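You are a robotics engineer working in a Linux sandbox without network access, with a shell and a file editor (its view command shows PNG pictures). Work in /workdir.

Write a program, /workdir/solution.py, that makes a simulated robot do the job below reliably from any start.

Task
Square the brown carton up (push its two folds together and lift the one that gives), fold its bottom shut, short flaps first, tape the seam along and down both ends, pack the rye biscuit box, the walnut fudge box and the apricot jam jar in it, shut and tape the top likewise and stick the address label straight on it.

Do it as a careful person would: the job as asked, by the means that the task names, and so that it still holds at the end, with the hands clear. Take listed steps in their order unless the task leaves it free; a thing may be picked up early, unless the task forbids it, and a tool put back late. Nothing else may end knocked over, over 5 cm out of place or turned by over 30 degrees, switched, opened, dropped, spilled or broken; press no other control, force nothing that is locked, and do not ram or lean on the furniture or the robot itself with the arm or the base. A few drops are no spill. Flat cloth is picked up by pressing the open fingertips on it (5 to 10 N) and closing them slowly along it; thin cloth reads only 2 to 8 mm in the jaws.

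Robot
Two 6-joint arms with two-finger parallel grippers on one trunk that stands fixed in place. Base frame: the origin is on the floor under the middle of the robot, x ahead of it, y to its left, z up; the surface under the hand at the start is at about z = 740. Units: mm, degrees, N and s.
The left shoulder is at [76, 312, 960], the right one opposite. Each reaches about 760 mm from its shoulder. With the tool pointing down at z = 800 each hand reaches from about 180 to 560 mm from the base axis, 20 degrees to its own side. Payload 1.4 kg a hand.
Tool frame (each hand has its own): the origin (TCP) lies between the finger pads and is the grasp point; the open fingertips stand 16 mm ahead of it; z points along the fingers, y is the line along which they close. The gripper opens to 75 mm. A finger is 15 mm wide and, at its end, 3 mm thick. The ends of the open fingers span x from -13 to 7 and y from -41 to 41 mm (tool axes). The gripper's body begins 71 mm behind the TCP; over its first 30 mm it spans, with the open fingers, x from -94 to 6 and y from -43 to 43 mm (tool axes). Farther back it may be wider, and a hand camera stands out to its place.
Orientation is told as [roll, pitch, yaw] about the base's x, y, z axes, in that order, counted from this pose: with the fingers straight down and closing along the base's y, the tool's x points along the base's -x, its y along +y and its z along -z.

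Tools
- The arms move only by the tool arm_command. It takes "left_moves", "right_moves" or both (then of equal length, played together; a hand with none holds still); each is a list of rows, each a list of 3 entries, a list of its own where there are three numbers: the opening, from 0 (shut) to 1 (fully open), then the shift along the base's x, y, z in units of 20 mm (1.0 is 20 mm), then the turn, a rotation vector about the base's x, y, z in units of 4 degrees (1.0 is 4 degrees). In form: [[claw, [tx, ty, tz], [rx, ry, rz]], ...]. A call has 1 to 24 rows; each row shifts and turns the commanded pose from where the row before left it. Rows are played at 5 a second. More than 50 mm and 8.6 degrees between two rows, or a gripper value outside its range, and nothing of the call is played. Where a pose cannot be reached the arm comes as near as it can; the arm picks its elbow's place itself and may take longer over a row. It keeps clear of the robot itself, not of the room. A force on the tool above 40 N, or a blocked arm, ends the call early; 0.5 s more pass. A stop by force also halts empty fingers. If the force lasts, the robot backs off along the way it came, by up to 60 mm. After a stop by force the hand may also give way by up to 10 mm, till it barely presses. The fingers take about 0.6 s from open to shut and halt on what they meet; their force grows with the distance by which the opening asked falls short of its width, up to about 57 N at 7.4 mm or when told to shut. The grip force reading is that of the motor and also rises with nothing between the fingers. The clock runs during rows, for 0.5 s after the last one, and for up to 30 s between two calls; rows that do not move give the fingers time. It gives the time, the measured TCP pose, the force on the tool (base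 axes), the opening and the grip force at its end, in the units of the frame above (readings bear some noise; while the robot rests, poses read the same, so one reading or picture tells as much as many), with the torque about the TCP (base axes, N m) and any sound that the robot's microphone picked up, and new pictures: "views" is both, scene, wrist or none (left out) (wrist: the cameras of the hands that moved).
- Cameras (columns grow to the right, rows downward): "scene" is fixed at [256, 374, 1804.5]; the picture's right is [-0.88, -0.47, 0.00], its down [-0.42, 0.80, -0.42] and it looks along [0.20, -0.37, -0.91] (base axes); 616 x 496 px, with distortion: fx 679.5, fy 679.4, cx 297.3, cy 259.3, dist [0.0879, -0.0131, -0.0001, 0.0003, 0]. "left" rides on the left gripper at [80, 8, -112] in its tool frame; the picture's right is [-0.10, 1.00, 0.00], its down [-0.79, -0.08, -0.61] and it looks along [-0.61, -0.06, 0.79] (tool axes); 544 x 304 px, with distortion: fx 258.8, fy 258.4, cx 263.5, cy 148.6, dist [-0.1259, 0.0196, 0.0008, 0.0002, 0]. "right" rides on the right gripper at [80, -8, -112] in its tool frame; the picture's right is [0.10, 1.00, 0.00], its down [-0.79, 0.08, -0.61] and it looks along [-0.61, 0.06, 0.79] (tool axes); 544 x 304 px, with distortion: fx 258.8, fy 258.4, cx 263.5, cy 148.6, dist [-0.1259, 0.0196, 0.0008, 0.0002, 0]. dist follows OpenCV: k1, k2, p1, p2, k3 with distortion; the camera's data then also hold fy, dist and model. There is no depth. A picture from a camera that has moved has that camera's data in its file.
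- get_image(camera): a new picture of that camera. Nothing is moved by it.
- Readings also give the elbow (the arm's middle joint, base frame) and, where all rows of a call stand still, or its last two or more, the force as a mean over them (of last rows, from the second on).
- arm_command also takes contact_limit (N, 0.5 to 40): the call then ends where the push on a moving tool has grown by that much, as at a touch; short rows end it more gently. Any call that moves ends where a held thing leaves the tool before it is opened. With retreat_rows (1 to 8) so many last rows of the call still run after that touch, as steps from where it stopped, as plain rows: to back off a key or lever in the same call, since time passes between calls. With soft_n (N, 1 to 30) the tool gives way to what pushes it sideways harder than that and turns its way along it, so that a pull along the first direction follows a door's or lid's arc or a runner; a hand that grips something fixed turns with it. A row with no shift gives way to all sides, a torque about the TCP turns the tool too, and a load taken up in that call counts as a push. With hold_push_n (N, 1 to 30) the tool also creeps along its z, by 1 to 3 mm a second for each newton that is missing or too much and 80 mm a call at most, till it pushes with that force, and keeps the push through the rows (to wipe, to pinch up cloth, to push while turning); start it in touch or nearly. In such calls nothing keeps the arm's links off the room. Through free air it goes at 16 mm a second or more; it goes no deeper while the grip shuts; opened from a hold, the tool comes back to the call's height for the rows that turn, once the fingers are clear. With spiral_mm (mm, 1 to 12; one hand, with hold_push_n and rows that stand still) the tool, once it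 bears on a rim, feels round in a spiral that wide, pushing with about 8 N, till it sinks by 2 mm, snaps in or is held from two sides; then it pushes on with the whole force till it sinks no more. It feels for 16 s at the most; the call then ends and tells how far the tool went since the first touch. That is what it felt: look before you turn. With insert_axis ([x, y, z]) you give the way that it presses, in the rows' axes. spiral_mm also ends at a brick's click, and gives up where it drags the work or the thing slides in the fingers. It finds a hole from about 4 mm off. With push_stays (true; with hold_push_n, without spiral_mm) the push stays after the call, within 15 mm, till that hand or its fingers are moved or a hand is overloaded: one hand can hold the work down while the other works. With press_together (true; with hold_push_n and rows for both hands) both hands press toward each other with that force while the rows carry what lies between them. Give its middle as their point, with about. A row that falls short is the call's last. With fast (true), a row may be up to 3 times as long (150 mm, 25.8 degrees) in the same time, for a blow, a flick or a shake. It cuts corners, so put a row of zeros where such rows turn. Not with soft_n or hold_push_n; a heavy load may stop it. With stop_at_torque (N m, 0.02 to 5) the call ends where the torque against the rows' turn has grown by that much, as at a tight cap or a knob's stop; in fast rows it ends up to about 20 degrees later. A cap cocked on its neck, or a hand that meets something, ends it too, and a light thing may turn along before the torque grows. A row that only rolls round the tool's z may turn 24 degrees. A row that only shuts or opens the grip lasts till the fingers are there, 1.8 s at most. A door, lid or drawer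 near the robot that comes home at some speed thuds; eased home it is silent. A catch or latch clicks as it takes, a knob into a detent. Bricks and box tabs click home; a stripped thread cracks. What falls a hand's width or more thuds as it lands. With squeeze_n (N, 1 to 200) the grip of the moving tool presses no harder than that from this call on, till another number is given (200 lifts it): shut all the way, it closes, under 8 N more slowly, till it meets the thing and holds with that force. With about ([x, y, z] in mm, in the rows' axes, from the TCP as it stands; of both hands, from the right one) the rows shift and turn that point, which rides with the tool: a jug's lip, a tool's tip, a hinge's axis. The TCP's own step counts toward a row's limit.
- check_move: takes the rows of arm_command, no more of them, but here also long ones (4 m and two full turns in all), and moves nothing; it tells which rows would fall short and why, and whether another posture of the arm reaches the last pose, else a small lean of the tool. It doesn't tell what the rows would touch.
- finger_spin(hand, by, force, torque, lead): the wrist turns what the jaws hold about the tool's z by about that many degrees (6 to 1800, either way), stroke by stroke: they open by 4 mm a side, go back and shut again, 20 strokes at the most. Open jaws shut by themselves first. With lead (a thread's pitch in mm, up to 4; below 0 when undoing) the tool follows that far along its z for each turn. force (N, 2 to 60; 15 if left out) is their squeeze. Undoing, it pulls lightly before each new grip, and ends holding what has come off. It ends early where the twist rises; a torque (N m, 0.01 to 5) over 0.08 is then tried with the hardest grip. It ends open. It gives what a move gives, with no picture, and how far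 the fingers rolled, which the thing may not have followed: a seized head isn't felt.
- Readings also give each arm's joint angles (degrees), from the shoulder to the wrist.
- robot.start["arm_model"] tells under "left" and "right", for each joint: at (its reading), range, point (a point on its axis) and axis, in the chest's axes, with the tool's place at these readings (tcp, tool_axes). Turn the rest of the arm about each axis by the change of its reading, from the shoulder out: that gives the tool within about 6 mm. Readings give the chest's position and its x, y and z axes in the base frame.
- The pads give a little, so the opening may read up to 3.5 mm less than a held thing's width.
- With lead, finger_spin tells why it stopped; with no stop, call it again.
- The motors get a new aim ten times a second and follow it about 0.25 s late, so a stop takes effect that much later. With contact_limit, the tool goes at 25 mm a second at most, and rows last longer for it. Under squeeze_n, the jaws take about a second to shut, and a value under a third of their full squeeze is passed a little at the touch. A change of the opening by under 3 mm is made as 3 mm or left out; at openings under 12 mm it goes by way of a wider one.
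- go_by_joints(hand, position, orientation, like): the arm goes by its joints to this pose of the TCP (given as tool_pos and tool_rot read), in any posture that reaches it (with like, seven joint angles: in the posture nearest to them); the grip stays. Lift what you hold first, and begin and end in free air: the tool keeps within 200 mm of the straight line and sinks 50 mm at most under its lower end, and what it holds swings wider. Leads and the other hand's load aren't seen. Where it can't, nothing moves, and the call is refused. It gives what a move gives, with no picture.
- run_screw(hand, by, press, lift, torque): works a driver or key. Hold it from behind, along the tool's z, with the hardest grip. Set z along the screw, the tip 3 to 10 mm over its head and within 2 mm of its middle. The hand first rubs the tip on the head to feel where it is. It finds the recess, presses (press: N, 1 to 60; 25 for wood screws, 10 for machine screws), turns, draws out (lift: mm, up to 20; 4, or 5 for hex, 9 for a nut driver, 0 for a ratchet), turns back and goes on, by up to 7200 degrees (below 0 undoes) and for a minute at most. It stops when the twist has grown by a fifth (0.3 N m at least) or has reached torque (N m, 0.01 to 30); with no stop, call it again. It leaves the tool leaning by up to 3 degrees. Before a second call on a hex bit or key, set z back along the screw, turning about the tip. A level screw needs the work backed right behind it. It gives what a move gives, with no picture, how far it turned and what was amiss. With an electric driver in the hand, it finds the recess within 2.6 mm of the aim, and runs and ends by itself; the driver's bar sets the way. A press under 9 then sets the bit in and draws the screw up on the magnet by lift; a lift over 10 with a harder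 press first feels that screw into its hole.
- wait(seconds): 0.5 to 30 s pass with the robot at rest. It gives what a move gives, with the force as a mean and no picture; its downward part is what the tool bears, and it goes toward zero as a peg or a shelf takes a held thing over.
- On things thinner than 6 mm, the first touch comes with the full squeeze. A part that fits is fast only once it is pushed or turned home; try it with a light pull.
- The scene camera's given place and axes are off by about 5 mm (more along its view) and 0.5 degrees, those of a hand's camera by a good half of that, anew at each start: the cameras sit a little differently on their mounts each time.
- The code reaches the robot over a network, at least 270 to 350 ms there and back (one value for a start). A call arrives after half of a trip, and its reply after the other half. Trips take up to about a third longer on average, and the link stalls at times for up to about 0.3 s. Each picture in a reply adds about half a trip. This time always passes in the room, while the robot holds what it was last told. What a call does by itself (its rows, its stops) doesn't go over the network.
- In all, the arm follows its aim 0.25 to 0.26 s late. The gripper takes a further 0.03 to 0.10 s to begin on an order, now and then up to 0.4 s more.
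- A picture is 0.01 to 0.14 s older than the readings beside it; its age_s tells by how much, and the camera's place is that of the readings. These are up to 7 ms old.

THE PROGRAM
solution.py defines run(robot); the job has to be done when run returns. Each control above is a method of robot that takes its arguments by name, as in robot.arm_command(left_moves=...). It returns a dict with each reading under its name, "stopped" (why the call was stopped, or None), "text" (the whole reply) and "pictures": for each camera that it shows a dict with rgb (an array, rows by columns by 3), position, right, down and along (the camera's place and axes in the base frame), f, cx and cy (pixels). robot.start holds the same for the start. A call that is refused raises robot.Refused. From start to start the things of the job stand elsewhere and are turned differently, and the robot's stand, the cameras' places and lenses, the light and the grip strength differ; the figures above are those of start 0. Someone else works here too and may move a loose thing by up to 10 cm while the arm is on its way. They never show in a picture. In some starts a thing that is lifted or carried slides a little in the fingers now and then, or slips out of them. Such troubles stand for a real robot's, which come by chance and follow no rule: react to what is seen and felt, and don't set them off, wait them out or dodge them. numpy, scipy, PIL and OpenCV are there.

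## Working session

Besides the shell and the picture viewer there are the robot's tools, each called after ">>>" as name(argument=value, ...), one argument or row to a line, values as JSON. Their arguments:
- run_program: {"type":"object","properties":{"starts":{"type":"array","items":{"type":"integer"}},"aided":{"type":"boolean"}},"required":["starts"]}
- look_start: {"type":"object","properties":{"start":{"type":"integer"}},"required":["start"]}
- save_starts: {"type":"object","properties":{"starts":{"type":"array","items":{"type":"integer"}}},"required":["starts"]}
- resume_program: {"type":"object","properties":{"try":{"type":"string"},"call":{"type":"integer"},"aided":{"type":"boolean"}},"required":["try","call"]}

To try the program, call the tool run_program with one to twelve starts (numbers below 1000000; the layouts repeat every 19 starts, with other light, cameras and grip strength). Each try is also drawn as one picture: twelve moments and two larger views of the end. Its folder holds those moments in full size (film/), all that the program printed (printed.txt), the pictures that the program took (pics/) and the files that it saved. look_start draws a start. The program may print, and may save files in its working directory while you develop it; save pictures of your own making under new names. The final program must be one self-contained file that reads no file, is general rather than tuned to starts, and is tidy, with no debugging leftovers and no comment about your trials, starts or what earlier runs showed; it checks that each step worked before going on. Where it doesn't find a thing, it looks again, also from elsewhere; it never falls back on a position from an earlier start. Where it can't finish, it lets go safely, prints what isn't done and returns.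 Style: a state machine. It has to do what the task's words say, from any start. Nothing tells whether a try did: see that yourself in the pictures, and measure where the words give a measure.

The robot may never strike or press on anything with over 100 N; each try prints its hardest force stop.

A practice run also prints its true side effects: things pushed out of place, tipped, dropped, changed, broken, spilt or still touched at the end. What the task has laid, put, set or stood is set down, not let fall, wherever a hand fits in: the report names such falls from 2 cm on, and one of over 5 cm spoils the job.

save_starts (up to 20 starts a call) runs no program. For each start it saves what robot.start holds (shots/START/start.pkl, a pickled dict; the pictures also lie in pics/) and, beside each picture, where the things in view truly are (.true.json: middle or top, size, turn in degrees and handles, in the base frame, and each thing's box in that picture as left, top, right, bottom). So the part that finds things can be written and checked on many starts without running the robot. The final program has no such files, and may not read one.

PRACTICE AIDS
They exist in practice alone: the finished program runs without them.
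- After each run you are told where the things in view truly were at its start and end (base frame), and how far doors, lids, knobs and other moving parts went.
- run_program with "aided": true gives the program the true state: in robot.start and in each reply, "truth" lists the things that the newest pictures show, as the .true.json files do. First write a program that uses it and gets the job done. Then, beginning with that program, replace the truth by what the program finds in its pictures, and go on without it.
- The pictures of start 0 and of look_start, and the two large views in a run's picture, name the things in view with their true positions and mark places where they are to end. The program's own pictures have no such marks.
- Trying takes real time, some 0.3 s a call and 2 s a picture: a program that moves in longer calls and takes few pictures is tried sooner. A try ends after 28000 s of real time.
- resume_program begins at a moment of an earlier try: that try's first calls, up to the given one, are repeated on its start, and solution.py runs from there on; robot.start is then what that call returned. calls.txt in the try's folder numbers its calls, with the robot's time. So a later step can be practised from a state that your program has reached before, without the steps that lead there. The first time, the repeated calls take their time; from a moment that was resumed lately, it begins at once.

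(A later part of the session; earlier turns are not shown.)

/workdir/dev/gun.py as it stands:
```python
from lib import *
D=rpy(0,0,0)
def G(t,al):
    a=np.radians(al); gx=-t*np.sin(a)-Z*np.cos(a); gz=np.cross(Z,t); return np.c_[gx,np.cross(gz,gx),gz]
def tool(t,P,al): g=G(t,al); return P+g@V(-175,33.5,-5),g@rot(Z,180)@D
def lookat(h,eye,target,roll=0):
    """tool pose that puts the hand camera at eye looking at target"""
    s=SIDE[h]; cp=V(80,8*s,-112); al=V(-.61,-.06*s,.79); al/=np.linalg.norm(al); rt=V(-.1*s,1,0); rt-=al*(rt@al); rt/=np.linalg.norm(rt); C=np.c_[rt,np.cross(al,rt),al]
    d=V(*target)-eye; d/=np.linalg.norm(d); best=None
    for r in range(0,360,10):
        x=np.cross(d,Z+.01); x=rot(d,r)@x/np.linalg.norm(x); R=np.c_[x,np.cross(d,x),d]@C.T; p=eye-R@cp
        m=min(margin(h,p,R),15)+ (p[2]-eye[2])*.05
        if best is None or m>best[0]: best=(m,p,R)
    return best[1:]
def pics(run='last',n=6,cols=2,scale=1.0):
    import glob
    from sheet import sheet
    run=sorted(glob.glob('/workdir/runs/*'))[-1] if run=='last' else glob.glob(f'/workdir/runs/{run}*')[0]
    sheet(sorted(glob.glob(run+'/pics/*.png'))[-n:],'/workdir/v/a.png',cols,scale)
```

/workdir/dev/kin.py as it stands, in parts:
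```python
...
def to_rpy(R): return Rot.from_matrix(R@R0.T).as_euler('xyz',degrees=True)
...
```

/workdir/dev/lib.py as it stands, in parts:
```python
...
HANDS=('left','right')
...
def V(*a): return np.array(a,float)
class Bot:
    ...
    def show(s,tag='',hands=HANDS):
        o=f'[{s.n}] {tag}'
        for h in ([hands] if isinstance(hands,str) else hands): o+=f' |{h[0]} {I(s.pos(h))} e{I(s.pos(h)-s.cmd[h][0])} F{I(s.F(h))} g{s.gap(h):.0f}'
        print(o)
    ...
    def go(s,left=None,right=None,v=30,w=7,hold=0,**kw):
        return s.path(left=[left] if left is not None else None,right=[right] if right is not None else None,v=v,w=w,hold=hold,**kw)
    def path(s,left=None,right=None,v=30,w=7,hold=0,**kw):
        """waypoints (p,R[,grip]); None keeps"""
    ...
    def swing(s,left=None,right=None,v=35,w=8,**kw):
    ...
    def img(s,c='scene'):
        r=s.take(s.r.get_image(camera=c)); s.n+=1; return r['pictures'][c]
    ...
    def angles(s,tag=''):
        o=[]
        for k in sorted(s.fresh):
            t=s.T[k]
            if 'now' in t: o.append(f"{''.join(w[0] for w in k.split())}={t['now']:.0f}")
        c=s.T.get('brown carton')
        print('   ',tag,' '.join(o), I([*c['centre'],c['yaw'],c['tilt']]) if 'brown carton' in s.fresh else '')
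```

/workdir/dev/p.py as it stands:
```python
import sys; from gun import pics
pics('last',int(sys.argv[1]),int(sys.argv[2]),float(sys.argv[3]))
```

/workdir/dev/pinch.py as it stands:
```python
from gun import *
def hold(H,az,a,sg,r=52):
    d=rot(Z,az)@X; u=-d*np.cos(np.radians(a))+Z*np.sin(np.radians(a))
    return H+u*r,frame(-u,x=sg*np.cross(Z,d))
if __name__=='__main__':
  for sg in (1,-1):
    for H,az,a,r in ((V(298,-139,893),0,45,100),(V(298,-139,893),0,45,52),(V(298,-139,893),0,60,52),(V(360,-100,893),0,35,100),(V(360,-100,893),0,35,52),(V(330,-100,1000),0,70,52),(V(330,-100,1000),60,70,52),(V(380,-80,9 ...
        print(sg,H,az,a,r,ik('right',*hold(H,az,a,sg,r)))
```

>>> resume_program(
  try="020_start7",
  call=42,
  aided=true,
)

```text
start 7: the program ran to its end; ended at 108 s after 17 calls; force stops 0; side effects: parcel back bottom is still touched; picture: runs/032_start7/film.png
truly, at the start (base frame, mm): brown carton middle [359.0, 25.0, 742.0], turned -90.0 degrees; rye biscuit box middle [400.0, 240.0, 760.0], turned -90.0 degrees; brown carton inside top [312.0, 25.0, 818.0], turned -90.0 degrees; walnut fudge box middle [305.0, 212.0, 758.0], turned -80.0 degrees; apricot jam jar middle [495.0, 230.0, 765.0], turned -90.0 degrees; address label middle [485.0, -320.0, 815.0], turned -90.0 degrees; brown carton back wall middle [359.0, -125.0, 751.0], turned to 178.0 degrees (shut 90.0, open 0.0); brown carton back bottom flap middle [268.0, -125.0, 751.0], turned to 0.0 degrees (shut 90.0, open 0.0); brown carton back top flap middle [451.0, -125.0, 751.0], turned to 0.0 degrees (shut 90.0, open 0.0); brown carton front bottom flap middle [268.0, 25.0, 742.0], turned to 0.0 degrees (shut 90.0, open 0.0); brown carton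 left wall middle [359.0, 50.0, 748.0], turned to 2.0 degrees (shut 90.0, open 0.0); brown carton left bottom flap middle [272.0, 50.0, 748.0], turned to 0.0 degrees (shut 90.0, open 0.0); brown carton left top flap middle [447.0, 50.0, 748.0], turned to 0.0 degrees (shut 90.0, open 0.0); brown carton front top flap middle [451.0, 25.0, 742.0], turned to 0.0 degrees (shut 90.0, open 0.0); label feeder middle [515.0, -320.0, 777.0], turned -90.0 degrees; red tape gun middle [386.0, -455.0, 769.0], turned 0.0 degrees
truly, at the end (base frame, mm): brown carton middle [257.0, -49.0, 856.0], turned -89.0 degrees; rye biscuit box middle [400.0, 240.0, 760.0], turned -90.0 degrees; brown carton inside top [288.0, -46.0, 941.0], turned -89.0 degrees; walnut fudge box middle [304.0, 214.0, 758.0], turned -80.0 degrees; apricot jam jar middle [495.0, 230.0, 765.0], turned -90.0 degrees; address label middle [485.0, -320.0, 815.0], turned -90.0 degrees; brown carton back bottom flap middle [325.0, -87.0, 1026.0], turned to -15.4 degrees (shut 90.0, open 0.0); brown carton right bottom flap middle [261.0, -169.0, 974.0], turned to 0.0 degrees (shut 90.0, open 0.0); brown carton back wall middle [373.0, -89.0, 949.0], turned to 107.4 degrees (shut 90.0, open 0.0); brown carton right wall middle [316.0, -171.0, 906.0], turned to 72.6 degrees (shut 90.0, open 0.0); brown carton left bottom flap middle [260.0, 34.0, 969.0], turned to 0.0 degrees (shut 90.0, open 0.0); brown carton front bottom flap middle [200.0, -47.0, 928.0], turned to 0.2 degrees (shut 90.0, open 0.0); brown carton left wall middle [314.0, 33.0, 900.0], turned to 72.6 degrees (shut 90.0, open 0.0); brown carton back top flap middle [430.0, -90.0, 878.0], turned to -0.0 degrees (shut 90.0, open 0.0); brown carton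 right top flap middle [371.0, -172.0, 837.0], turned to 0.1 degrees (shut 90.0, open 0.0); brown carton left top flap middle [369.0, 32.0, 832.0], turned to 0.1 degrees (shut 90.0, open 0.0)
truly, parts that move: brown carton back wall turns from 90 (shut) to 0 (open) degrees: 178 at the start, 101.4 to 178 on the way, 107.4 at the end; brown carton back bottom flap turns from 90 (shut) to 0 (open) degrees: 0 at the start, -32.4 to 0 on the way, -15.4 at the end; brown carton back top flap turns from 90 (shut) to 0 (open) degrees: 0 at the start, 0 to 0 on the way, -0 at the end; brown carton front bottom flap turns from 90 (shut) to 0 (open) degrees: 0 at the start, 0 to 0.2 on the way, 0.2 at the end; brown carton left wall turns from 90 (shut) to 0 (open) degrees: 2 at the start, 2 to 78.6 on the way, 72.6 at the end; brown carton left bottom flap turns from 90 (shut) to 0 (open) degrees: 0 at the start, 0 to 0 on the way, 0 at the end; brown carton left top flap turns from 90 (shut) to 0 (open) degrees: 0 at the start, 0 to 1.2 on the way, 0.1 at the end; brown carton front top flap turns from 90 (shut) to 0 (open) degrees: 0 at the start, 0 to 4.3 on the way, 1.3 at the end
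[0]  |l (343,277,900) e(0,0,0) F(0,0,0) g0 |r (340,-243,901) e(0,0,0) F(1,-2,9) g44
     bbf=0 btf=-0 bw=101 fbf=0 ftf=0 lbf=0 lw=79 rbf=0 rtf=-0 rw=79 (351,-110,742,-91,0)
     bbf=0 btf=-0 bw=109 fbf=0 ftf=0 lbf=0 ltf=1 lw=71 rbf=0 rtf=-0 rw=71 (356,-86,742,-93,0)
     bbf=-0 btf=-0 bw=109 fbf=0 ftf=0 lbf=0 ltf=1 lw=71 rbf=0 rtf=-0 rw=71 (357,-87,750,-93,4)
[12]  |l (343,277,900) e(0,0,0) F(1,0,0) g0 |r (268,-145,930) e(7,-6,0) F(0,-2,2) g3
     bbf=-32 btf=-0 bw=111 fbf=0 ftf=4 lbf=0 ltf=0 lw=69 rbf=0 rtf=0 rw=69 (371,-78,746,-92,4)
     bbf=-31 btf=-0 bw=111 fbf=0 lbf=0 ltf=0 lw=69 rbf=0 rtf=0 rw=69 (338,-56,786,-91,23)
     bbf=-15 btf=-0 bw=107 fbf=0 lbf=0 ltf=0 lw=73 rbf=0 rtf=0 rw=73 (257,-49,856,-89,51)
[17]  |l (343,277,900) e(0,0,0) F(1,0,1) g0 |r (312,-106,1052) e(0,-6,-6) F(-2,-3,-3) g3
{'name': 'brown carton', 'centre': [257.0, -49.0, 856.0], 'size': [200.0, 106.0, 4.0], 'yaw': -89.0, 'tilt': 51, 'foot_top_z': [811.0, 902.0]} {'name': 'brown carton back bottom flap', 'centre': [325.0, -87.0, 1026.0], 'handles': [[313.0, -119.0, 1054.0]], 'moves': 'turns', 'axis': [0.01, -1.0, 0.03], 'pivot': [340.0, -88.0, 991.0], 'now': -15.4, 'shut_open': [90.0, 0.0]}
```

```bash
cd /workdir; python3 dev/p.py 6 3 0.8
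```

```text
(no output)
```

View /workdir/v/a.png

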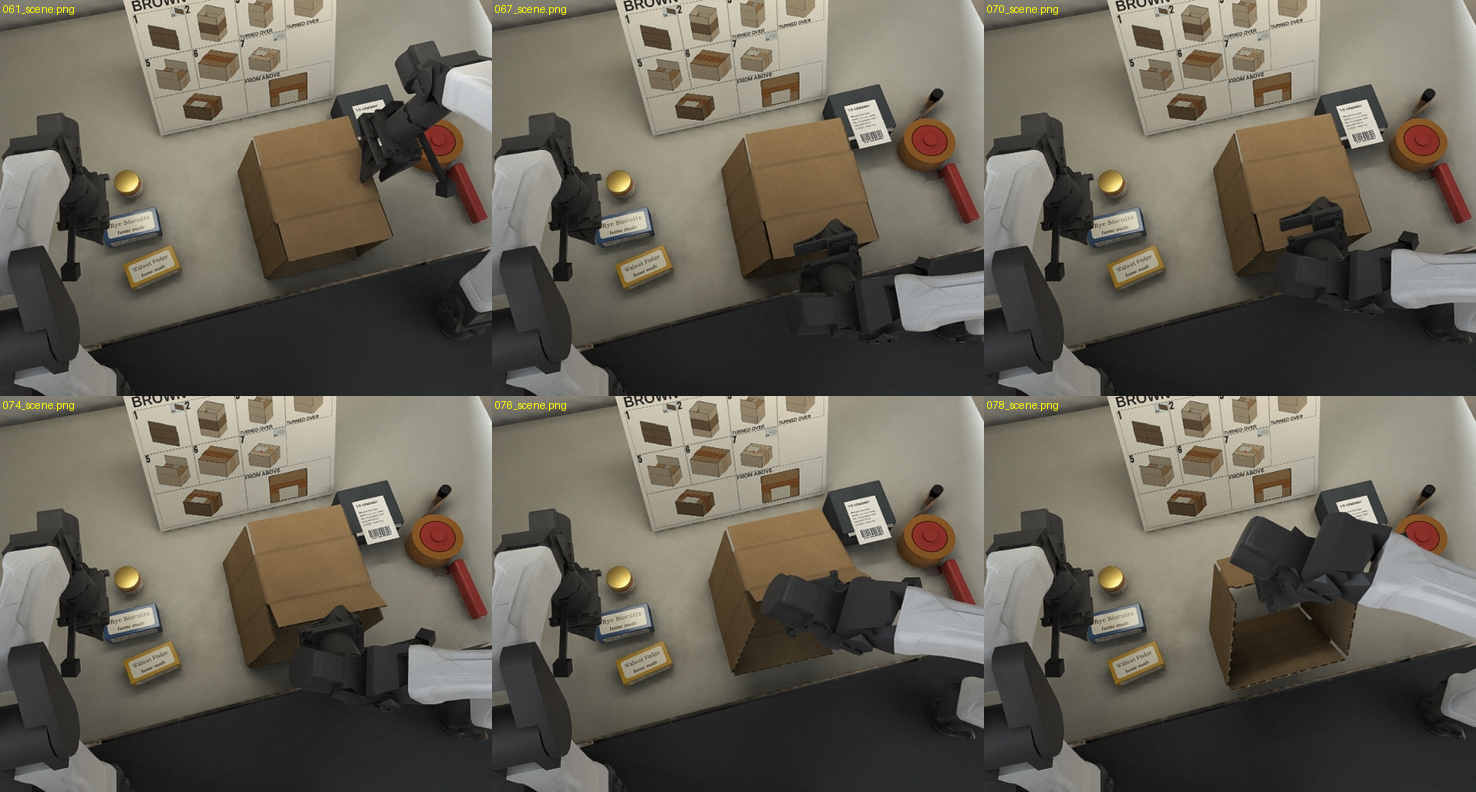

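```bash
cd /workdir; tail -2 runs/032_start7/calls.txt; cat > solution.py <<'E'
import sys; sys.path.insert(0,'/workdir/dev')
from pinch import *
def run(robot):
    b=Bot(robot); b.verb=200; b.grip['right']=0
    az=45; d=rot(Z,az)@X; C=V(430,-20,0); P=C-75*d+V(0,0,740)
    b.mv('right',*hold(P+V(0,0,262)-5*d,az,70,-1),v=15,w=4); b.img(); b.angles(); print(b.T['back bottom flap']['pivot'])
    for ps,a in ((55,72),(65,75),(75,78),(85,80),(92,80)):
        s,c=np.sin(np.radians(ps)),np.cos(np.radians(ps))
        H=P+d*(-181*c+152*s)+Z*(181*s+152*max(c,0)+4)
        print(H,ik('right',*hold(H,az,a,-1)))
        b.mv('right',*hold(H,az,a,-1),v=8); b.img(); b.angles(); print(b.T['back bottom flap']['pivot'])
    b.jaw('right',.5); b.by('right',V(0,0,55)-10*d); b.img(); b.angles()
E
```

```text
58 107.7 s arm_command
59 108.0 s get_image
```

>>> resume_program(
  try="032_start7",
  call=59,
  aided=true,
)

```text
start 7: the program ran to its end; ended at 120 s after 8 calls; force stops 0; side effects: parcel back bottom is still touched; picture: runs/033_start7/film.png
truly, at the start (base frame, mm): brown carton middle [359.0, 25.0, 742.0], turned -90.0 degrees; rye biscuit box middle [400.0, 240.0, 760.0], turned -90.0 degrees; brown carton inside top [312.0, 25.0, 818.0], turned -90.0 degrees; walnut fudge box middle [305.0, 212.0, 758.0], turned -80.0 degrees; apricot jam jar middle [495.0, 230.0, 765.0], turned -90.0 degrees; address label middle [485.0, -320.0, 815.0], turned -90.0 degrees; brown carton back wall middle [359.0, -125.0, 751.0], turned to 178.0 degrees (shut 90.0, open 0.0); brown carton back bottom flap middle [268.0, -125.0, 751.0], turned to 0.0 degrees (shut 90.0, open 0.0); brown carton back top flap middle [451.0, -125.0, 751.0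], turned to 0.0 degrees (shut 90.0, open 0.0); brown carton front bottom flap middle [268.0, 25.0, 742.0], turned to 0.0 degrees (shut 90.0, open 0.0); brown carton left wall middle [359.0, 50.0, 748.0], turned to 2.0 degrees (shut 90.0, open 0.0); brown carton left bottom flap middle [272.0, 50.0, 748.0], turned to 0.0 degrees (shut 90.0, open 0.0); brown carton left top flap middle [447.0, 50.0, 748.0], turned to 0.0 degrees (shut 90.0, open 0.0); brown carton front top flap middle [451.0, 25.0, 742.0], turned to 0.0 degrees (shut 90.0, open 0.0); label feeder middle [515.0, -320.0, 777.0], turned -90.0 degrees; red tape gun middle [386.0, -455.0, 769.0], turned 0.0 degrees
truly, at the end (base frame, mm): brown carton middle [312.0, -62.0, 869.0], turned -45.0 degrees; rye biscuit box middle [400.0, 240.0, 760.0], turned -90.0 degrees; brown carton inside top [361.0, -12.0, 926.0], turned -45.0 degrees; walnut fudge box middle [304.0, 214.0, 758.0], turned -80.0 degrees; apricot jam jar middle [495.0, 230.0, 765.0], turned -90.0 degrees; address label middle [485.0, -320.0, 815.0], turned -90.0 degrees; brown carton back bottom flap middle [432.0, 6.0, 980.0], turned to 3.1 degrees (shut 90.0, open 0.0); brown carton right bottom flap middle [439.0, -104.0, 968.0], turned to 0.0 degrees (shut 90.0, open 0.0); brown carton back wall middle [443.0, 15.0, 890.0], turned to 104.7 degrees (shut 90.0, open 0.0); brown carton right wall middle [449.0, -96.0, 882.0], turned to 75.3 degrees (shut 90.0, open 0.0); brown carton front bottom flap middle [302.0, -69.0, 960.0], turned to 0.2 degrees (shut 90.0, open 0.0); brown carton left bottom flap middle [297.0, 42.0, 964.0], turned to 0.0 degrees (shut 90.0, open 0.0); brown carton left wall middle [307.0, 49.0, 878.0], turned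 to 75.3 degrees (shut 90.0, open 0.0); brown carton back top flap middle [453.0, 22.0, 800.0], turned to -0.0 degrees (shut 90.0, open 0.0); brown carton right top flap middle [458.0, -89.0, 795.0], turned to 0.1 degrees (shut 90.0, open 0.0); brown carton left top flap middle [316.0, 57.0, 791.0], turned to 0.1 degrees (shut 90.0, open 0.0)
truly, parts that move: brown carton back wall turns from 90 (shut) to 0 (open) degrees: 178 at the start, 101.4 to 178 on the way, 104.7 at the end; brown carton back bottom flap turns from 90 (shut) to 0 (open) degrees: 0 at the start, -32.4 to 3.1 on the way, 3.1 at the end; brown carton back top flap turns from 90 (shut) to 0 (open) degrees: 0 at the start, 0 to 0 on the way, -0 at the end; brown carton front bottom flap turns from 90 (shut) to 0 (open) degrees: 0 at the start, 0 to 0.2 on the way, 0.2 at the end; brown carton left wall turns from 90 (shut) to 0 (open) degrees: 2 at the start, 2 to 78.6 on the way, 75.3 at the end; brown carton left bottom flap turns from 90 (shut) to 0 (open) degrees: 0 at the start, 0 to 0 on the way, 0 at the end; brown carton left top flap turns from 90 (shut) to 0 (open) degrees: 0 at the start, 0 to 1.2 on the way, 0.1 at the end; brown carton front top flap turns from 90 (shut) to 0 (open) degrees: 0 at the start, 0 to 4.3 on the way, 4.3 at the end
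     bbf=-15 btf=-0 bw=107 fbf=0 lbf=0 ltf=0 lw=73 rbf=0 rtf=0 rw=73 (270,-101,858,-45,56)
[364.0, -65.0, 986.0]
[391.6 -58.4 979.5] [ 41.7  10.1  85.1  66.8  89.  -93.2]
     bbf=-7 btf=-0 bw=106 fbf=0 lbf=0 ltf=0 lw=74 rbf=0 rtf=0 rw=74 (281,-91,855,-46,65)
[387.0, -41.0, 968.0]
[420.3 -29.7 972.3] [ 42.1  23.2  68.7  73.1  89.3 -92.8]
     bbf=-2 btf=-0 bw=105 fbf=0 lbf=0 ltf=0 lw=75 rbf=0 rtf=0 rw=75 (295,-77,864,-46,73)
[411.0, -14.0, 959.0]
[447.7  -2.3 958.2] [ 42.4  38.5  47.4  82.1  89.5 -92.5]
     bbf=3 btf=-0 bw=105 fbf=0 lbf=0 ltf=0 lw=75 rbf=0 rtf=0 rw=75 (312,-62,869,-45,82)
[437.0, 10.0, 943.0]
[472.9  22.9 937.6] None
  LIMIT right [457.7   7.7 995.5] [-10.7   0.  135. ] [ 42.6  51.4  27.4  90.6  89.6 -92.4]
```

```bash
cd /workdir; python3 dev/p.py 6 3 0.8
```

```text
(no output)
```

View /workdir/v/a.png

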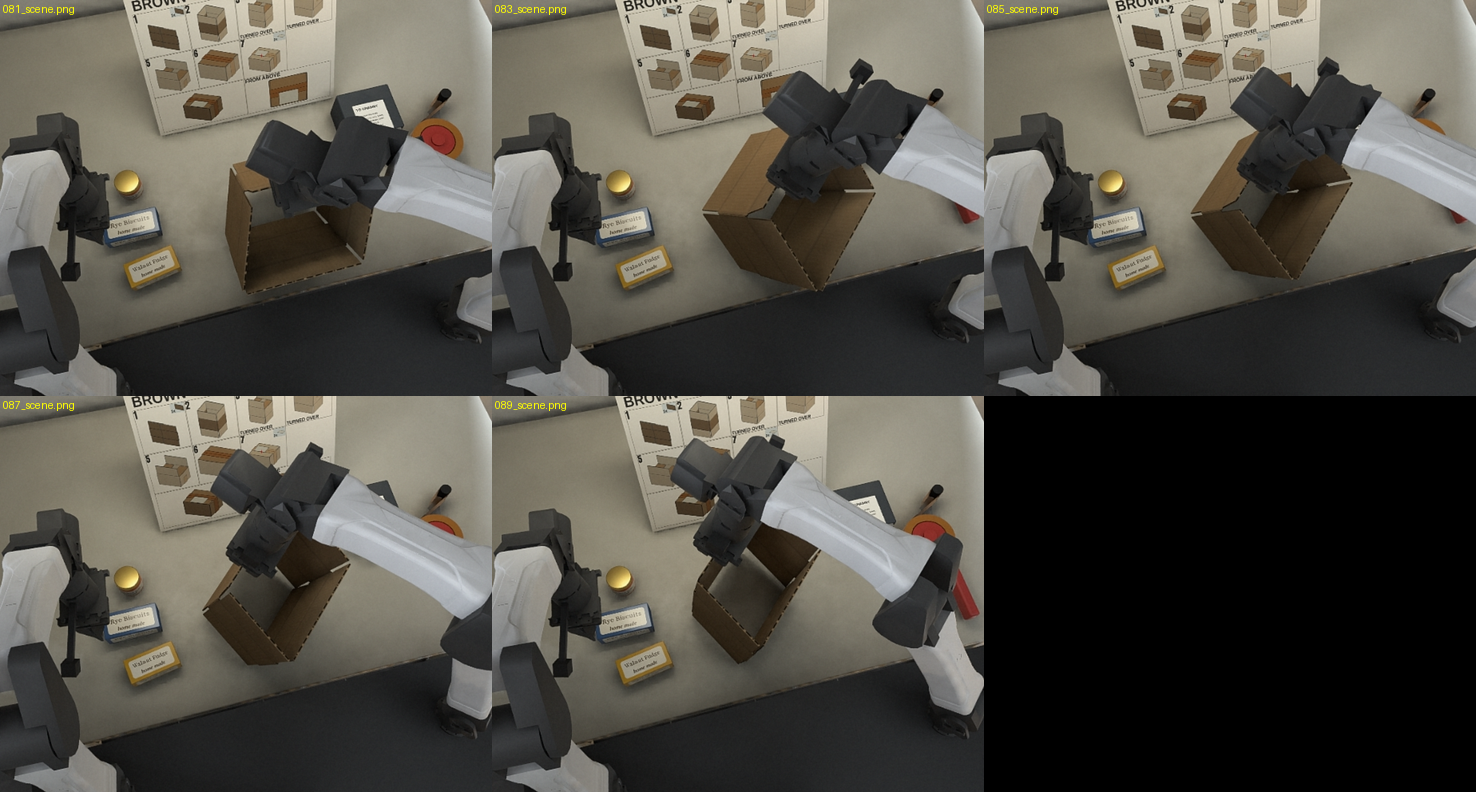

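```bash
cd /workdir; tail -1 runs/033_start7/calls.txt; cat > solution.py <<'E'
import sys; sys.path.insert(0,'/workdir/dev')
from pinch import *
def run(robot):
    b=Bot(robot); b.verb=200; b.grip['right']=0
    az=45; d=rot(Z,az)@X
    p=b.pos('right'); R=hold(p,az,74,-1)[1]
    b.mv('right',p+d*20-Z*14,R,v=6); b.img(); b.angles(); print(b.T['back bottom flap']['pivot'])
    b.jaw('right',.6); b.img(); b.angles()
    b.mv('right',b.cmd['right'][0]-R[:,2]*50,hold(p,az,62,-1)[1],v=15); b.img(); b.angles()
    b.swing(right=(V(330,-300,1000),rpy(0,-20,0))); b.img(); b.angles()
    for k in ('front','back','left','right'): print(k,b.T.get(k+' bottom flap'))
E
```

```text
67 119.4 s get_image
```

>>> resume_program(
  try="033_start7",
  call=67,
  aided=true,
)

```text
start 7: the program ran to its end; ended at 132 s after 8 calls; force stops 0; side effects: none; picture: runs/034_start7/film.png
truly, at the start (base frame, mm): brown carton middle [359.0, 25.0, 742.0], turned -90.0 degrees; rye biscuit box middle [400.0, 240.0, 760.0], turned -90.0 degrees; brown carton inside top [312.0, 25.0, 818.0], turned -90.0 degrees; walnut fudge box middle [305.0, 212.0, 758.0], turned -80.0 degrees; apricot jam jar middle [495.0, 230.0, 765.0], turned -90.0 degrees; address label middle [485.0, -320.0, 815.0], turned -90.0 degrees; brown carton back wall middle [359.0, -125.0, 751.0], turned to 178.0 degrees (shut 90.0, open 0.0); brown carton back bottom flap middle [268.0, -125.0, 751.0], turned to 0.0 degrees (shut 90.0, open 0.0); brown carton back top flap middle [451.0, -125.0, 751.0], turned to 0.0 degrees (shut 90.0, open 0.0); brown carton front bottom flap middle [268.0, 25.0, 742.0], turned to 0.0 degrees (shut 90.0, open 0.0); brown carton left wall middle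 [359.0, 50.0, 748.0], turned to 2.0 degrees (shut 90.0, open 0.0); brown carton left bottom flap middle [272.0, 50.0, 748.0], turned to 0.0 degrees (shut 90.0, open 0.0); brown carton left top flap middle [447.0, 50.0, 748.0], turned to 0.0 degrees (shut 90.0, open 0.0); brown carton front top flap middle [451.0, 25.0, 742.0], turned to 0.0 degrees (shut 90.0, open 0.0); label feeder middle [515.0, -320.0, 777.0], turned -90.0 degrees; red tape gun middle [386.0, -455.0, 769.0], turned 0.0 degrees
truly, at the end (base frame, mm): brown carton middle [316.0, -56.0, 869.0], turned -45.0 degrees; rye biscuit box middle [400.0, 240.0, 760.0], turned -90.0 degrees; brown carton inside top [370.0, -2.0, 916.0], turned -45.0 degrees; walnut fudge box middle [304.0, 214.0, 758.0], turned -80.0 degrees; apricot jam jar middle [495.0, 230.0, 765.0], turned -90.0 degrees; address label middle [485.0, -320.0, 815.0], turned -90.0 degrees; brown carton left wall middle [310.0, 57.0, 869.0], turned to 76.5 degrees (shut 90.0, open 0.0); brown carton left bottom flap middle [310.0, 57.0, 956.0], turned to 0.0 degrees (shut 90.0, open 0.0); brown carton front bottom flap middle [316.0, -56.0, 960.0], turned to 0.2 degrees (shut 90.0, open 0.0); brown carton right bottom flap middle [453.0, -89.0, 956.0], turned to -0.8 degrees (shut 90.0, open 0.0); brown carton left top flap middle [310.0, 57.0, 782.0], turned to 0.1 degrees (shut 90.0, open 0.0); brown carton back wall middle [447.0, 25.0, 869.0], turned to 103.5 degrees (shut 90.0, open 0.0); brown carton right wall middle [453.0, -88.0, 869.0], turned to 76.5 degrees (shut 90.0, open 0.0); brown carton back bottom flap middle [446.0, 24.0, 960.0], turned to 1.7 degrees (shut 90.0, open 0.0); red tape gun middle [386.0, -455.0, 769.0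], turned 0.0 degrees; label feeder middle [515.0, -320.0, 777.0], turned -90.0 degrees
truly, parts that move: brown carton back wall turns from 90 (shut) to 0 (open) degrees: 178 at the start, 103.5 to 178 on the way, 103.5 at the end; brown carton back bottom flap turns from 90 (shut) to 0 (open) degrees: 0 at the start, -15.4 to 13.3 on the way, 1.7 at the end; brown carton back top flap turns from 90 (shut) to 0 (open) degrees: 0 at the start, -0.1 to 0 on the way, -0.1 at the end; brown carton front bottom flap turns from 90 (shut) to 0 (open) degrees: 0 at the start, 0 to 0.2 on the way, 0.2 at the end; brown carton left wall turns from 90 (shut) to 0 (open) degrees: 2 at the start, 2 to 76.5 on the way, 76.5 at the end; brown carton left bottom flap turns from 90 (shut) to 0 (open) degrees: 0 at the start, 0 to 0 on the way, 0 at the end; brown carton left top flap turns from 90 (shut) to 0 (open) degrees: 0 at the start, 0 to 0.1 on the way, 0.1 at the end; brown carton front top flap turns from 90 (shut) to 0 (open) degrees: 0 at the start, 0 to 3.1 on the way, 3.1 at the end
     bbf=13 btf=-0 bw=105 fbf=0 lbf=0 ltf=0 lw=75 rbf=-1 rtf=0 rw=75 (323,-50,871,-45,89)
[454.0, 28.0, 928.0]
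     bbf=2 btf=-0 bw=104 fbf=0 lbf=0 ltf=0 lw=76 rbf=-1 rtf=0 rw=76 (316,-56,869,-45,90)
     bbf=2 btf=-0 bw=104 fbf=0 lbf=0 ltf=0 lw=76 rbf=-1 rtf=0 rw=76 (316,-56,869,-45,90)
     bbf=2 bw=104 fbf=0 lbf=0 ltf=0 lw=76 rbf=-1 rw=76 (316,-56,869,-45,90)
front {'name': 'brown carton front bottom flap', 'centre': [316.0, -56.0, 960.0], 'handles': [[293.0, -33.0, 990.0]], 'moves': 'turns', 'axis': [-0.7, 0.71, 0.0], 'pivot': [316.0, -56.0, 922.0], 'now': 0.2, 'shut_open': [90.0, 0.0]}
back {'name': 'brown carton back bottom flap', 'centre': [446.0, 24.0, 960.0], 'handles': [[468.0, 0.0, 990.0]], 'moves': 'turns', 'axis': [0.7, -0.71, 0.0], 'pivot': [447.0, 25.0, 922.0], 'now': 1.7, 'shut_open': [90.0, 0.0]}
left {'name': 'brown carton left bottom flap', 'centre': [310.0, 57.0, 956.0], 'handles': [[330.0, 69.0, 986.0]], 'moves': 'turns', 'axis': [0.85, 0.52, 0.0], 'pivot': [310.0, 57.0, 918.0], 'now': 0.0, 'shut_open': [90.0, 0.0]}
right {'name': 'brown carton right bottom flap', 'centre': [453.0, -89.0, 956.0], 'handles': [[433.0, -102.0, 986.0]], 'moves': 'turns', 'axis': [-0.85, -0.52, 0.0], 'pivot': [453.0, -88.0, 918.0], 'now': -0.8, 'shut_open': [90.0, 0.0]}
```

```bash
cd /workdir; python3 dev/p.py 4 2 0.8
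```

```text
(no output)
```

View /workdir/v/a.png

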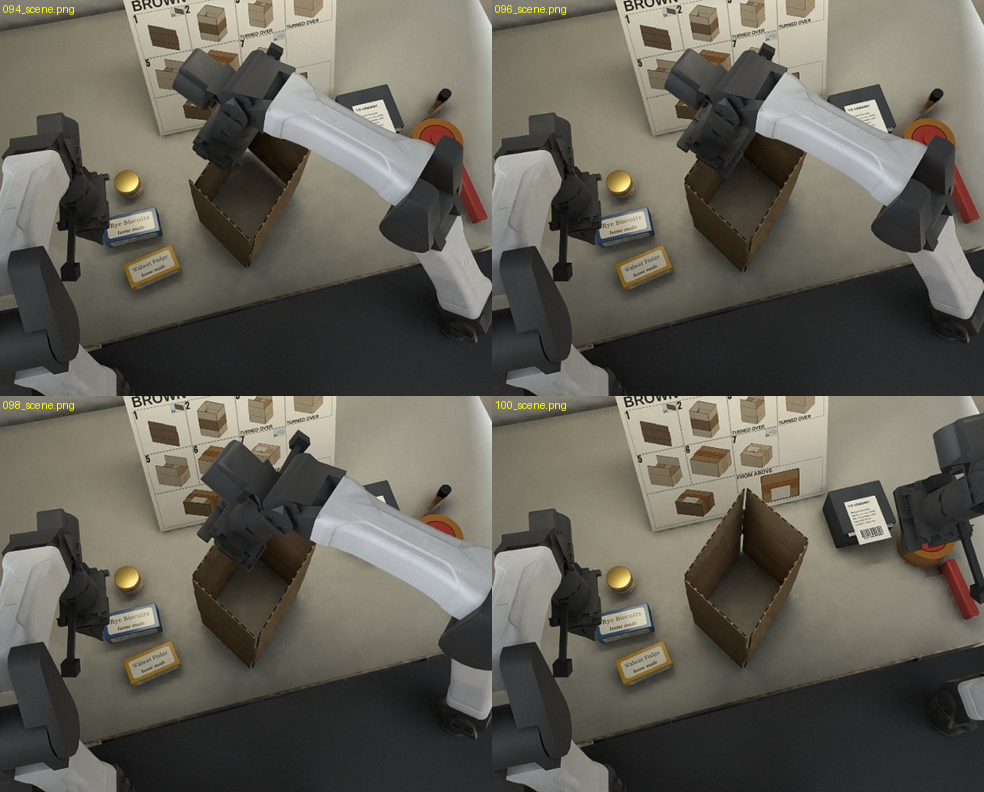

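```bash
cd /workdir; tail -1 runs/034_start7/calls.txt; cat > dev/flap.py <<'E'
from gun import *
def U(v): v=np.array(v,float); return v/np.linalg.norm(v)
def lean(v):
    """tool pointing down, leaned so that it points along v"""
    v=U(v); a=np.cross(-Z,v); n=np.linalg.norm(a)
    return D if n<1e-9 else rot(a,np.degrees(np.arctan2(n,-v[2])))@D
def tip(t,R,g=None): return (t-16*R[:,2],R,g)
def arc(H,n,a,r,off=4):
    a=np.radians(a); return H+r*(Z*np.cos(a)-n*np.sin(a))+off*(n*np.cos(a)+Z*np.sin(a))
E
cat > solution.py <<'E'
import sys; sys.path.insert(0,'/workdir/dev')
from flap import *
def run(robot):
    b=Bot(robot); b.verb=200
    H={'left':V(310,57,918),'right':V(453,-88,918)}; N={'left':V(-.52,.85,0),'right':V(.52,-.85,0)}
    def P(h,a,off=4,r=58):
        R=lean(-Z-N[h]*np.tan(np.radians(np.interp(a,[0,90,130],[35,25,12])))+X*.3); return tip(arc(H[h],N[h],a,r,off),R,0)
    b.swing(**{h:P(h,0,50) for h in HANDS}); b.img()
    for a0,a1 in ((0,30),(30,60),(60,90),(90,110),(110,125)):
        b.path(**{h:[P(h,a) for a in np.arange(a0,a1+1,5)] for h in HANDS},v=10); b.show(a1); b.img(); b.angles()
    b.path(**{h:[P(h,a) for a in np.arange(125,20,-15)] for h in HANDS}); b.go(**{h:P(h,0,50) for h in HANDS}); b.img(); b.angles()
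E
```

```text
75 131.8 s get_image
```

>>> resume_program(
  try="034_start7",
  call=75,
  aided=true,
)

```text
start 7: the program ran to its end; ended at 132 s after 0 calls; force stops 0; side effects: none; picture: runs/035_start7/film.png
truly, at the start (base frame, mm): brown carton middle [359.0, 25.0, 742.0], turned -90.0 degrees; rye biscuit box middle [400.0, 240.0, 760.0], turned -90.0 degrees; brown carton inside top [312.0, 25.0, 818.0], turned -90.0 degrees; walnut fudge box middle [305.0, 212.0, 758.0], turned -80.0 degrees; apricot jam jar middle [495.0, 230.0, 765.0], turned -90.0 degrees; address label middle [485.0, -320.0, 815.0], turned -90.0 degrees; brown carton back wall middle [359.0, -125.0, 751.0], turned to 178.0 degrees (shut 90.0, open 0.0); brown carton back bottom flap middle [268.0, -125.0, 751.0], turned to 0.0 degrees (shut 90.0, open 0.0); brown carton back top flap middle [451.0, -125.0, 751.0], turned to 0.0 degrees (shut 90.0, open 0.0); brown carton front bottom flap middle [268.0, 25.0, 742.0], turned to 0.0 degrees (shut 90.0, open 0.0); brown carton left wall middle [359.0, 50.0, 748.0], turned to 2.0 degrees (shut 90.0, open 0.0); brown carton left bottom flap middle [272.0, 50.0, 748.0], turned to 0.0 degrees (shut 90.0, open 0.0); brown carton left top flap middle [447.0, 50.0, 748.0], turned to 0.0 degrees (shut 90.0, open 0.0); brown carton front top flap middle [451.0, 25.0, 742.0], turned to 0.0 degrees (shut 90.0, open 0.0); label feeder middle [515.0, -320.0, 777.0], turned -90.0 degrees; red tape gun middle [386.0, -455.0, 769.0], turned 0.0 degrees
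truly, at the end (base frame, mm): brown carton middle [316.0, -56.0, 869.0], turned -45.0 degrees; rye biscuit box middle [400.0, 240.0, 760.0], turned -90.0 degrees; brown carton inside top [370.0, -2.0, 916.0], turned -45.0 degrees; walnut fudge box middle [304.0, 214.0, 758.0], turned -80.0 degrees; apricot jam jar middle [495.0, 230.0, 765.0], turned -90.0 degrees; address label middle [485.0, -320.0, 815.0], turned -90.0 degrees; brown carton left wall middle [310.0, 57.0, 869.0], turned to 76.5 degrees (shut 90.0, open 0.0); brown carton left bottom flap middle [310.0, 57.0, 956.0], turned to 0.0 degrees (shut 90.0, open 0.0); brown carton front bottom flap middle [316.0, -56.0, 960.0], turned to 0.2 degrees (shut 90.0, open 0.0); brown carton right bottom flap middle [453.0, -89.0, 956.0], turned to -0.8 degrees (shut 90.0, open 0.0); brown carton left top flap middle [310.0, 57.0, 782.0], turned to 0.1 degrees (shut 90.0, open 0.0); brown carton back wall middle [447.0, 25.0, 869.0], turned to 103.5 degrees (shut 90.0, open 0.0); brown carton right wall middle [453.0, -88.0, 869.0], turned to 76.5 degrees (shut 90.0, open 0.0); brown carton back bottom flap middle [446.0, 24.0, 960.0], turned to 1.7 degrees (shut 90.0, open 0.0); red tape gun middle [386.0, -455.0, 769.0], turned 0.0 degrees; label feeder middle [515.0, -320.0, 777.0], turned -90.0 degrees
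truly, parts that move: brown carton back wall turns from 90 (shut) to 0 (open) degrees: 178 at the start, 103.5 to 178 on the way, 103.5 at the end; brown carton back bottom flap turns from 90 (shut) to 0 (open) degrees: 0 at the start, 0 to 13.3 on the way, 1.7 at the end; brown carton back top flap turns from 90 (shut) to 0 (open) degrees: 0 at the start, -0.1 to 0 on the way, -0.1 at the end; brown carton front bottom flap turns from 90 (shut) to 0 (open) degrees: 0 at the start, 0 to 0.2 on the way, 0.2 at the end; brown carton left wall turns from 90 (shut) to 0 (open) degrees: 2 at the start, 2 to 76.5 on the way, 76.5 at the end; brown carton left bottom flap turns from 90 (shut) to 0 (open) degrees: 0 at the start, 0 to 0 on the way, 0 at the end; brown carton left top flap turns from 90 (shut) to 0 (open) degrees: 0 at the start, 0 to 0.1 on the way, 0.1 at the end; brown carton front top flap turns from 90 (shut) to 0 (open) degrees: 0 at the start, 0 to 0 on the way, 0 at the end
swing LIMIT right None
```

```bash
cd /workdir; python3 dev/p.py 6 3 0.8
```

```text
(no output)
```

View /workdir/v/a.png

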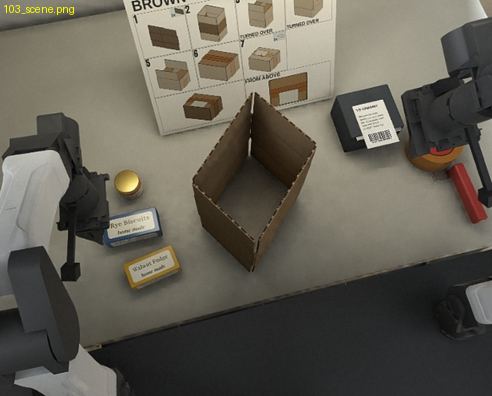

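```bash
cd /workdir; cat > dev/srch.py <<'E'
from flap import *
def vik(hand,p,R):
    """vectorised ik: p (...,3), R (...,3,3) -> q (...,6), margin"""
    s=SIDE[hand]; z=R[...,2]; w=p-166.3*z-44*R[...,0]-[60,300*s,960]
    a=np.arctan2(w[...,1],w[...,0]); u=np.stack([np.cos(a),np.sin(a),0*a],-1); v=np.stack([-np.sin(a),np.cos(a),0*a],-1)
    yaw=np.arcsin(np.clip((z*v).sum(-1),-1,1)); pit=np.arctan2(-z[...,2]+0*a,(z*u).sum(-1))
    e=u*np.cos(pit)[...,None]-Z*np.sin(pit)[...,None]; up=u*np.sin(pit)[...,None]+Z*np.cos(pit)[...,None]
    side=v*np.cos(yaw)[...,None]-e*np.sin(yaw)[...,None]
    roll=np.arctan2((R[...,1]*up).sum(-1),(R[...,1]*side).sum(-1))
    r=np.hypot(w[...,0],w[...,1])-20-74*np.cos(pit); h=w[...,2]+74*np.sin(pit); d=np.maximum(np.hypot(r,h),20)
    A=np.degrees(np.arccos(np.clip((264**2+d*d-FORE**2)/(528*d),-1,1))); B=np.degrees(np.arccos(np.clip((264**2+FORE**2-d*d)/(528*FORE),-1,1)))
    q2=90-np.degrees(np.arctan2(h,r))-A; fp=q2+90-B+FA
    q=np.stack([-s*np.degrees(a),q2,90+fp-q2,np.degrees(pit)-fp,90+s*np.degrees(yaw),-s*np.degrees(roll)],-1)
    m=np.minimum(np.minimum(q-LIM[:,0],LIM[:,1]-q).min(-1),(264+FORE-d)*.6)
    return q,m
def oris(maxtilt=80,step=10,rolls=range(0,360,15)):
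    out=[]
    for t in range(0,maxtilt+1,step):
        n=max(1,int(round(360*np.sin(np.radians(t))/step)))
        for k in range(n):
            a=2*np.pi*k/n; L=lean(-Z*np.cos(np.radians(t))+np.sin(np.radians(t))*V(np.cos(a),np.sin(a),0))
            out+=[L@rot(Z,r) for r in rolls]
    return np.array(out)
O=oris()
def best(h,tips,want,extra=None,mm=8,back=16):
    """one orientation for all tip points, z nearest to want"""
    m=np.min([vik(h,t-back*O[:,:,2],O)[1] for t in tips],0)
    c=np.degrees(np.arccos(np.clip(O[:,:,2]@U(want),-1,1)))+10*np.maximum(mm-m,0)-.2*np.minimum(m,30)
    if extra is not None: c=c+extra(O)
    i=np.argmin(c); return O[i]
if __name__=='__main__':
    R=rpy(20,-30,40); print(ik('right',V(400,-100,900),R),vik('right',V(400,-100,900),R))
    H={'left':V(310,57,918),'right':V(453,-88,918)}; N={'left':V(-.52,.85,0),'right':V(.52,-.85,0)}
    for h in HANDS:
        for A in ([0,30],[30,60],[60,90],[90,125]):
            T=[arc(H[h],N[h],a,58) for a in A]+([arc(H[h],N[h],0,58,30)] if A[0]==0 else []); R=best(h,T,-Z-N[h]*.5); print(h,A,R[:,2]*100,to_rpy(R),ik(h,T[0]-16*R[:,2],R))
E
cd dev; python3 srch.py
```

```text
[ 20.7  18.6 104.7  34.6  61.4 -19. ] (array([ 20.7,  18.6, 104.7,  34.6,  61.4, -19. ]), np.float64(53.38510162832729))
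left [0, 30] [ 25.  -43.3 -86.6] [-26.6 -14.5   3.4] [ 32.8  -3.1 109.8  46.1  76.8  36.1]
left [30, 60] [ 25.  -43.3 -86.6] [-26.6 -14.5   3.4] [ 35.1   2.7 105.4  44.3  77.9  38.1]
left [60, 90] [ 25.  -43.3 -86.6] [-26.6 -14.5   3.4] [ 36.7   7.6 104.6  39.9  78.6  39.5]
left [90, 125] [ 25.  -43.3 -86.6] [-26.6 -14.5   3.4] [ 37.3  10.7 107.5  33.7  78.9  40.1]
right [0, 30] [  0.   34.2 -94. ] [  5.4  19.3 -74.1] [14.7 32.6 65.7 76.5 70.7 90.6]
right [30, 60] [ -8.7  49.2 -86.6] [  2.9  29.9 -74.2] [14.8 33.1 71.  73.2 60.1 90.5]
right [60, 90] [ -8.7  49.2 -86.6] [  2.9  29.9 -74.2] [17.8 31.3 78.2 66.  60.3 94. ]
right [90, 125] [-25.   43.3 -86.6] [ -8.5  28.9 -77.2] [19.2 42.4 66.5 77.3 60.6 92.5]
```

```bash
cd /workdir; cat > solution.py <<'E'
import sys; sys.path.insert(0,'/workdir/dev')
from srch import *
def run(robot):
    b=Bot(robot); b.verb=200
    H={'left':V(310,57,918),'right':V(453,-88,918)}; N={'left':V(-.52,.85,0),'right':V(.52,-.85,0)}
    RR={'left':rpy(-22,-14,0),'right':rpy(3,20,-74)}
    def P(h,a,off=4,r=58): return tip(arc(H[h],N[h],a,r,off),RR[h],0)
    b.swing(left=P('left',0,50),right=tip(V(440,-200,985),RR['right'],0)); b.go(right=P('right',0,25),left=P('left',0,25)); b.img()
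    for a0,a1 in ((0,30),(30,60),(60,90),(90,110),(110,125)):
        b.path(**{h:[P(h,a) for a in np.arange(a0,a1+1,5)] for h in HANDS},v=10); b.show(a1); b.img(); b.angles()
    b.path(**{h:[P(h,a) for a in np.arange(125,20,-15)] for h in HANDS}); b.go(**{h:P(h,0,25) for h in HANDS}); b.img(); b.angles()
E
```

```text
(no output)
```

>>> resume_program(
  try="034_start7",
  call=75,
  aided=true,
)

```text
start 7: the program ran to its end; ended at 151 s after 13 calls; force stops 1, the hardest at 42 N; side effects: parcel front bottom is still touched; parcel back bottom is still touched; picture: runs/036_start7/film.png
truly, at the start (base frame, mm): brown carton middle [359.0, 25.0, 742.0], turned -90.0 degrees; rye biscuit box middle [400.0, 240.0, 760.0], turned -90.0 degrees; brown carton inside top [312.0, 25.0, 818.0], turned -90.0 degrees; walnut fudge box middle [305.0, 212.0, 758.0], turned -80.0 degrees; apricot jam jar middle [495.0, 230.0, 765.0], turned -90.0 degrees; address label middle [485.0, -320.0, 815.0], turned -90.0 degrees; brown carton back wall middle [359.0, -125.0, 751.0], turned to 178.0 degrees (shut 90.0, open 0.0); brown carton back bottom flap middle [268.0, -125.0, 751.0], turned to 0.0 degrees (shut 90.0, open 0.0); brown carton back top flap middle [451.0, -125.0, 751.0], turned to 0.0 degrees (shut 90.0, open 0.0); brown carton front bottom flap middle [268.0, 25.0, 742.0], turned to 0.0 degrees (shut 90.0, open 0.0); brown carton left wall middle [359.0, 50.0, 748.0], turned to 2.0 degrees (shut 90.0, open 0.0); brown carton left bottom flap middle [272.0, 50.0, 748.0], turned to 0.0 degrees (shut 90.0, open 0.0); brown carton left top flap middle [447.0, 50.0, 748.0], turned to 0.0 degrees (shut 90.0, open 0.0);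 brown carton front top flap middle [451.0, 25.0, 742.0], turned to 0.0 degrees (shut 90.0, open 0.0); label feeder middle [515.0, -320.0, 777.0], turned -90.0 degrees; red tape gun middle [386.0, -455.0, 769.0], turned 0.0 degrees
truly, at the end (base frame, mm): brown carton middle [363.0, -26.0, 869.0], turned 14.0 degrees; rye biscuit box middle [400.0, 240.0, 760.0], turned -90.0 degrees; walnut fudge box middle [304.0, 214.0, 758.0], turned -80.0 degrees; apricot jam jar middle [495.0, 230.0, 765.0], turned -90.0 degrees; address label middle [485.0, -320.0, 815.0], turned -90.0 degrees; brown carton left bottom flap middle [334.0, -19.0, 956.0], turned to 0.8 degrees (shut 90.0, open 0.0); brown carton left wall middle [335.0, -20.0, 869.0], turned to 7.3 degrees (shut 90.0, open 0.0); brown carton front bottom flap middle [363.0, -25.0, 961.0], turned to -0.3 degrees (shut 90.0, open 0.0); brown carton back bottom flap middle [501.0, 34.0, 960.0], turned to 0.4 degrees (shut 90.0, open 0.0); brown carton right bottom flap middle [529.0, 28.0, 957.0], turned to 0.2 degrees (shut 90.0, open 0.0); brown carton back wall middle [501.0, 33.0, 869.0], turned to 172.7 degrees (shut 90.0, open 0.0); brown carton right wall middle [530.0, 26.0, 869.0], turned to 7.3 degrees (shut 90.0, open 0.0); brown carton left top flap middle [335.0, -22.0, 782.0], turned to 0.1 degrees (shut 90.0, open 0.0); brown carton front top flap middle [365.0, -33.0, 778.0], turned to -7.5 degrees (shut 90.0, open 0.0); brown carton back top flap middle [501.0, 34.0, 778.0], turned to -4.3 degrees (shut 90.0, open 0.0); brown carton right top flap middle [530.0, 24.0, 782.0], turned to -0.2 degrees (shut 90.0, open 0.0)
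truly, parts that move: brown carton back wall turns from 90 (shut) to 0 (open) degrees: 178 at the start, 103.5 to 178 on the way, 172.7 at the end; brown carton back bottom flap turns from 90 (shut) to 0 (open) degrees: 0 at the start, -9.7 to 1.7 on the way, 0.4 at the end; brown carton back top flap turns from 90 (shut) to 0 (open) degrees: 0 at the start, -17.5 to 0.2 on the way, -4.3 at the end; brown carton front bottom flap turns from 90 (shut) to 0 (open) degrees: 0 at the start, -11.5 to 0.2 on the way, -0.3 at the end; brown carton left wall turns from 90 (shut) to 0 (open) degrees: 2 at the start, 2 to 76.5 on the way, 7.3 at the end; brown carton left bottom flap turns from 90 (shut) to 0 (open) degrees: 0 at the start, 0 to 7.8 on the way, 0.8 at the end; brown carton left top flap turns from 90 (shut) to 0 (open) degrees: 0 at the start, 0 to 0.1 on the way, 0.1 at the end; brown carton front top flap turns from 90 (shut) to 0 (open) degrees: 0 at the start, -21.8 to 1.6 on the way, -7.5 at the end
[4] 30 |l (312,47,984) e(-8,6,-1) F(-3,4,0) g0 |r (442,-75,983) e(2,-3,-2) F(4,-1,1) g0
     bbf=-1 btf=0 bw=128 fbf=-3 ftf=1 lbf=8 ltf=0 lw=52 rbf=5 rtf=0 rw=52 (335,-33,869,-25,90)
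[6] 60 |l (323,29,965) e(-8,7,0) F(-1,2,4) g0 |r (437,-48,975) e(9,4,10) F(6,-3,11) g0
     bbf=-1 bw=152 fbf=-4 ftf=-4 lbf=6 ltf=0 lw=28 rbf=0 rtf=0 rw=28 (340,-18,869,-14,90)
[8] 90 |l (328,22,938) e(-8,9,1) F(-4,4,12) g0 |r (433,-29,967) e(9,16,30) F(1,-7,24) g0
     bbf=-3 btf=-6 bw=169 fbf=-8 ftf=-16 lbf=3 ltf=0 lw=11 rbf=-3 rw=11 (337,2,867,-9,88)
[10] 110 |l (332,18,926) e(-3,2,10) F(-9,8,22) g0 |r (432,-23,958) e(8,23,41) F(4,-9,32) g0
     bbf=-10 btf=-18 bw=178 fbf=-11 ftf=-22 lbf=2 ltf=0 lw=2 rbf=-5 rw=2 (337,11,865,-9,88)
  [12] note ['stopped in row 4 (left hand): the force on the tool passed its limit at 42 N (the readings are from after the stop); the commanded pose is now the measured one']
[12] STOP stopped in row 4 (left hand): the force on the tool passed its limit at 42 N (the readings are from after the stop); the commanded pose is now the mea |l (339,13,924) e(0,0,0) F(-2,0,3) g0 |r (434,-22,953) e(0,0,0) F(0,-1,-2) g0
```

```bash
cd /workdir; python3 dev/p.py 6 3 0.8
```

```text
(no output)
```

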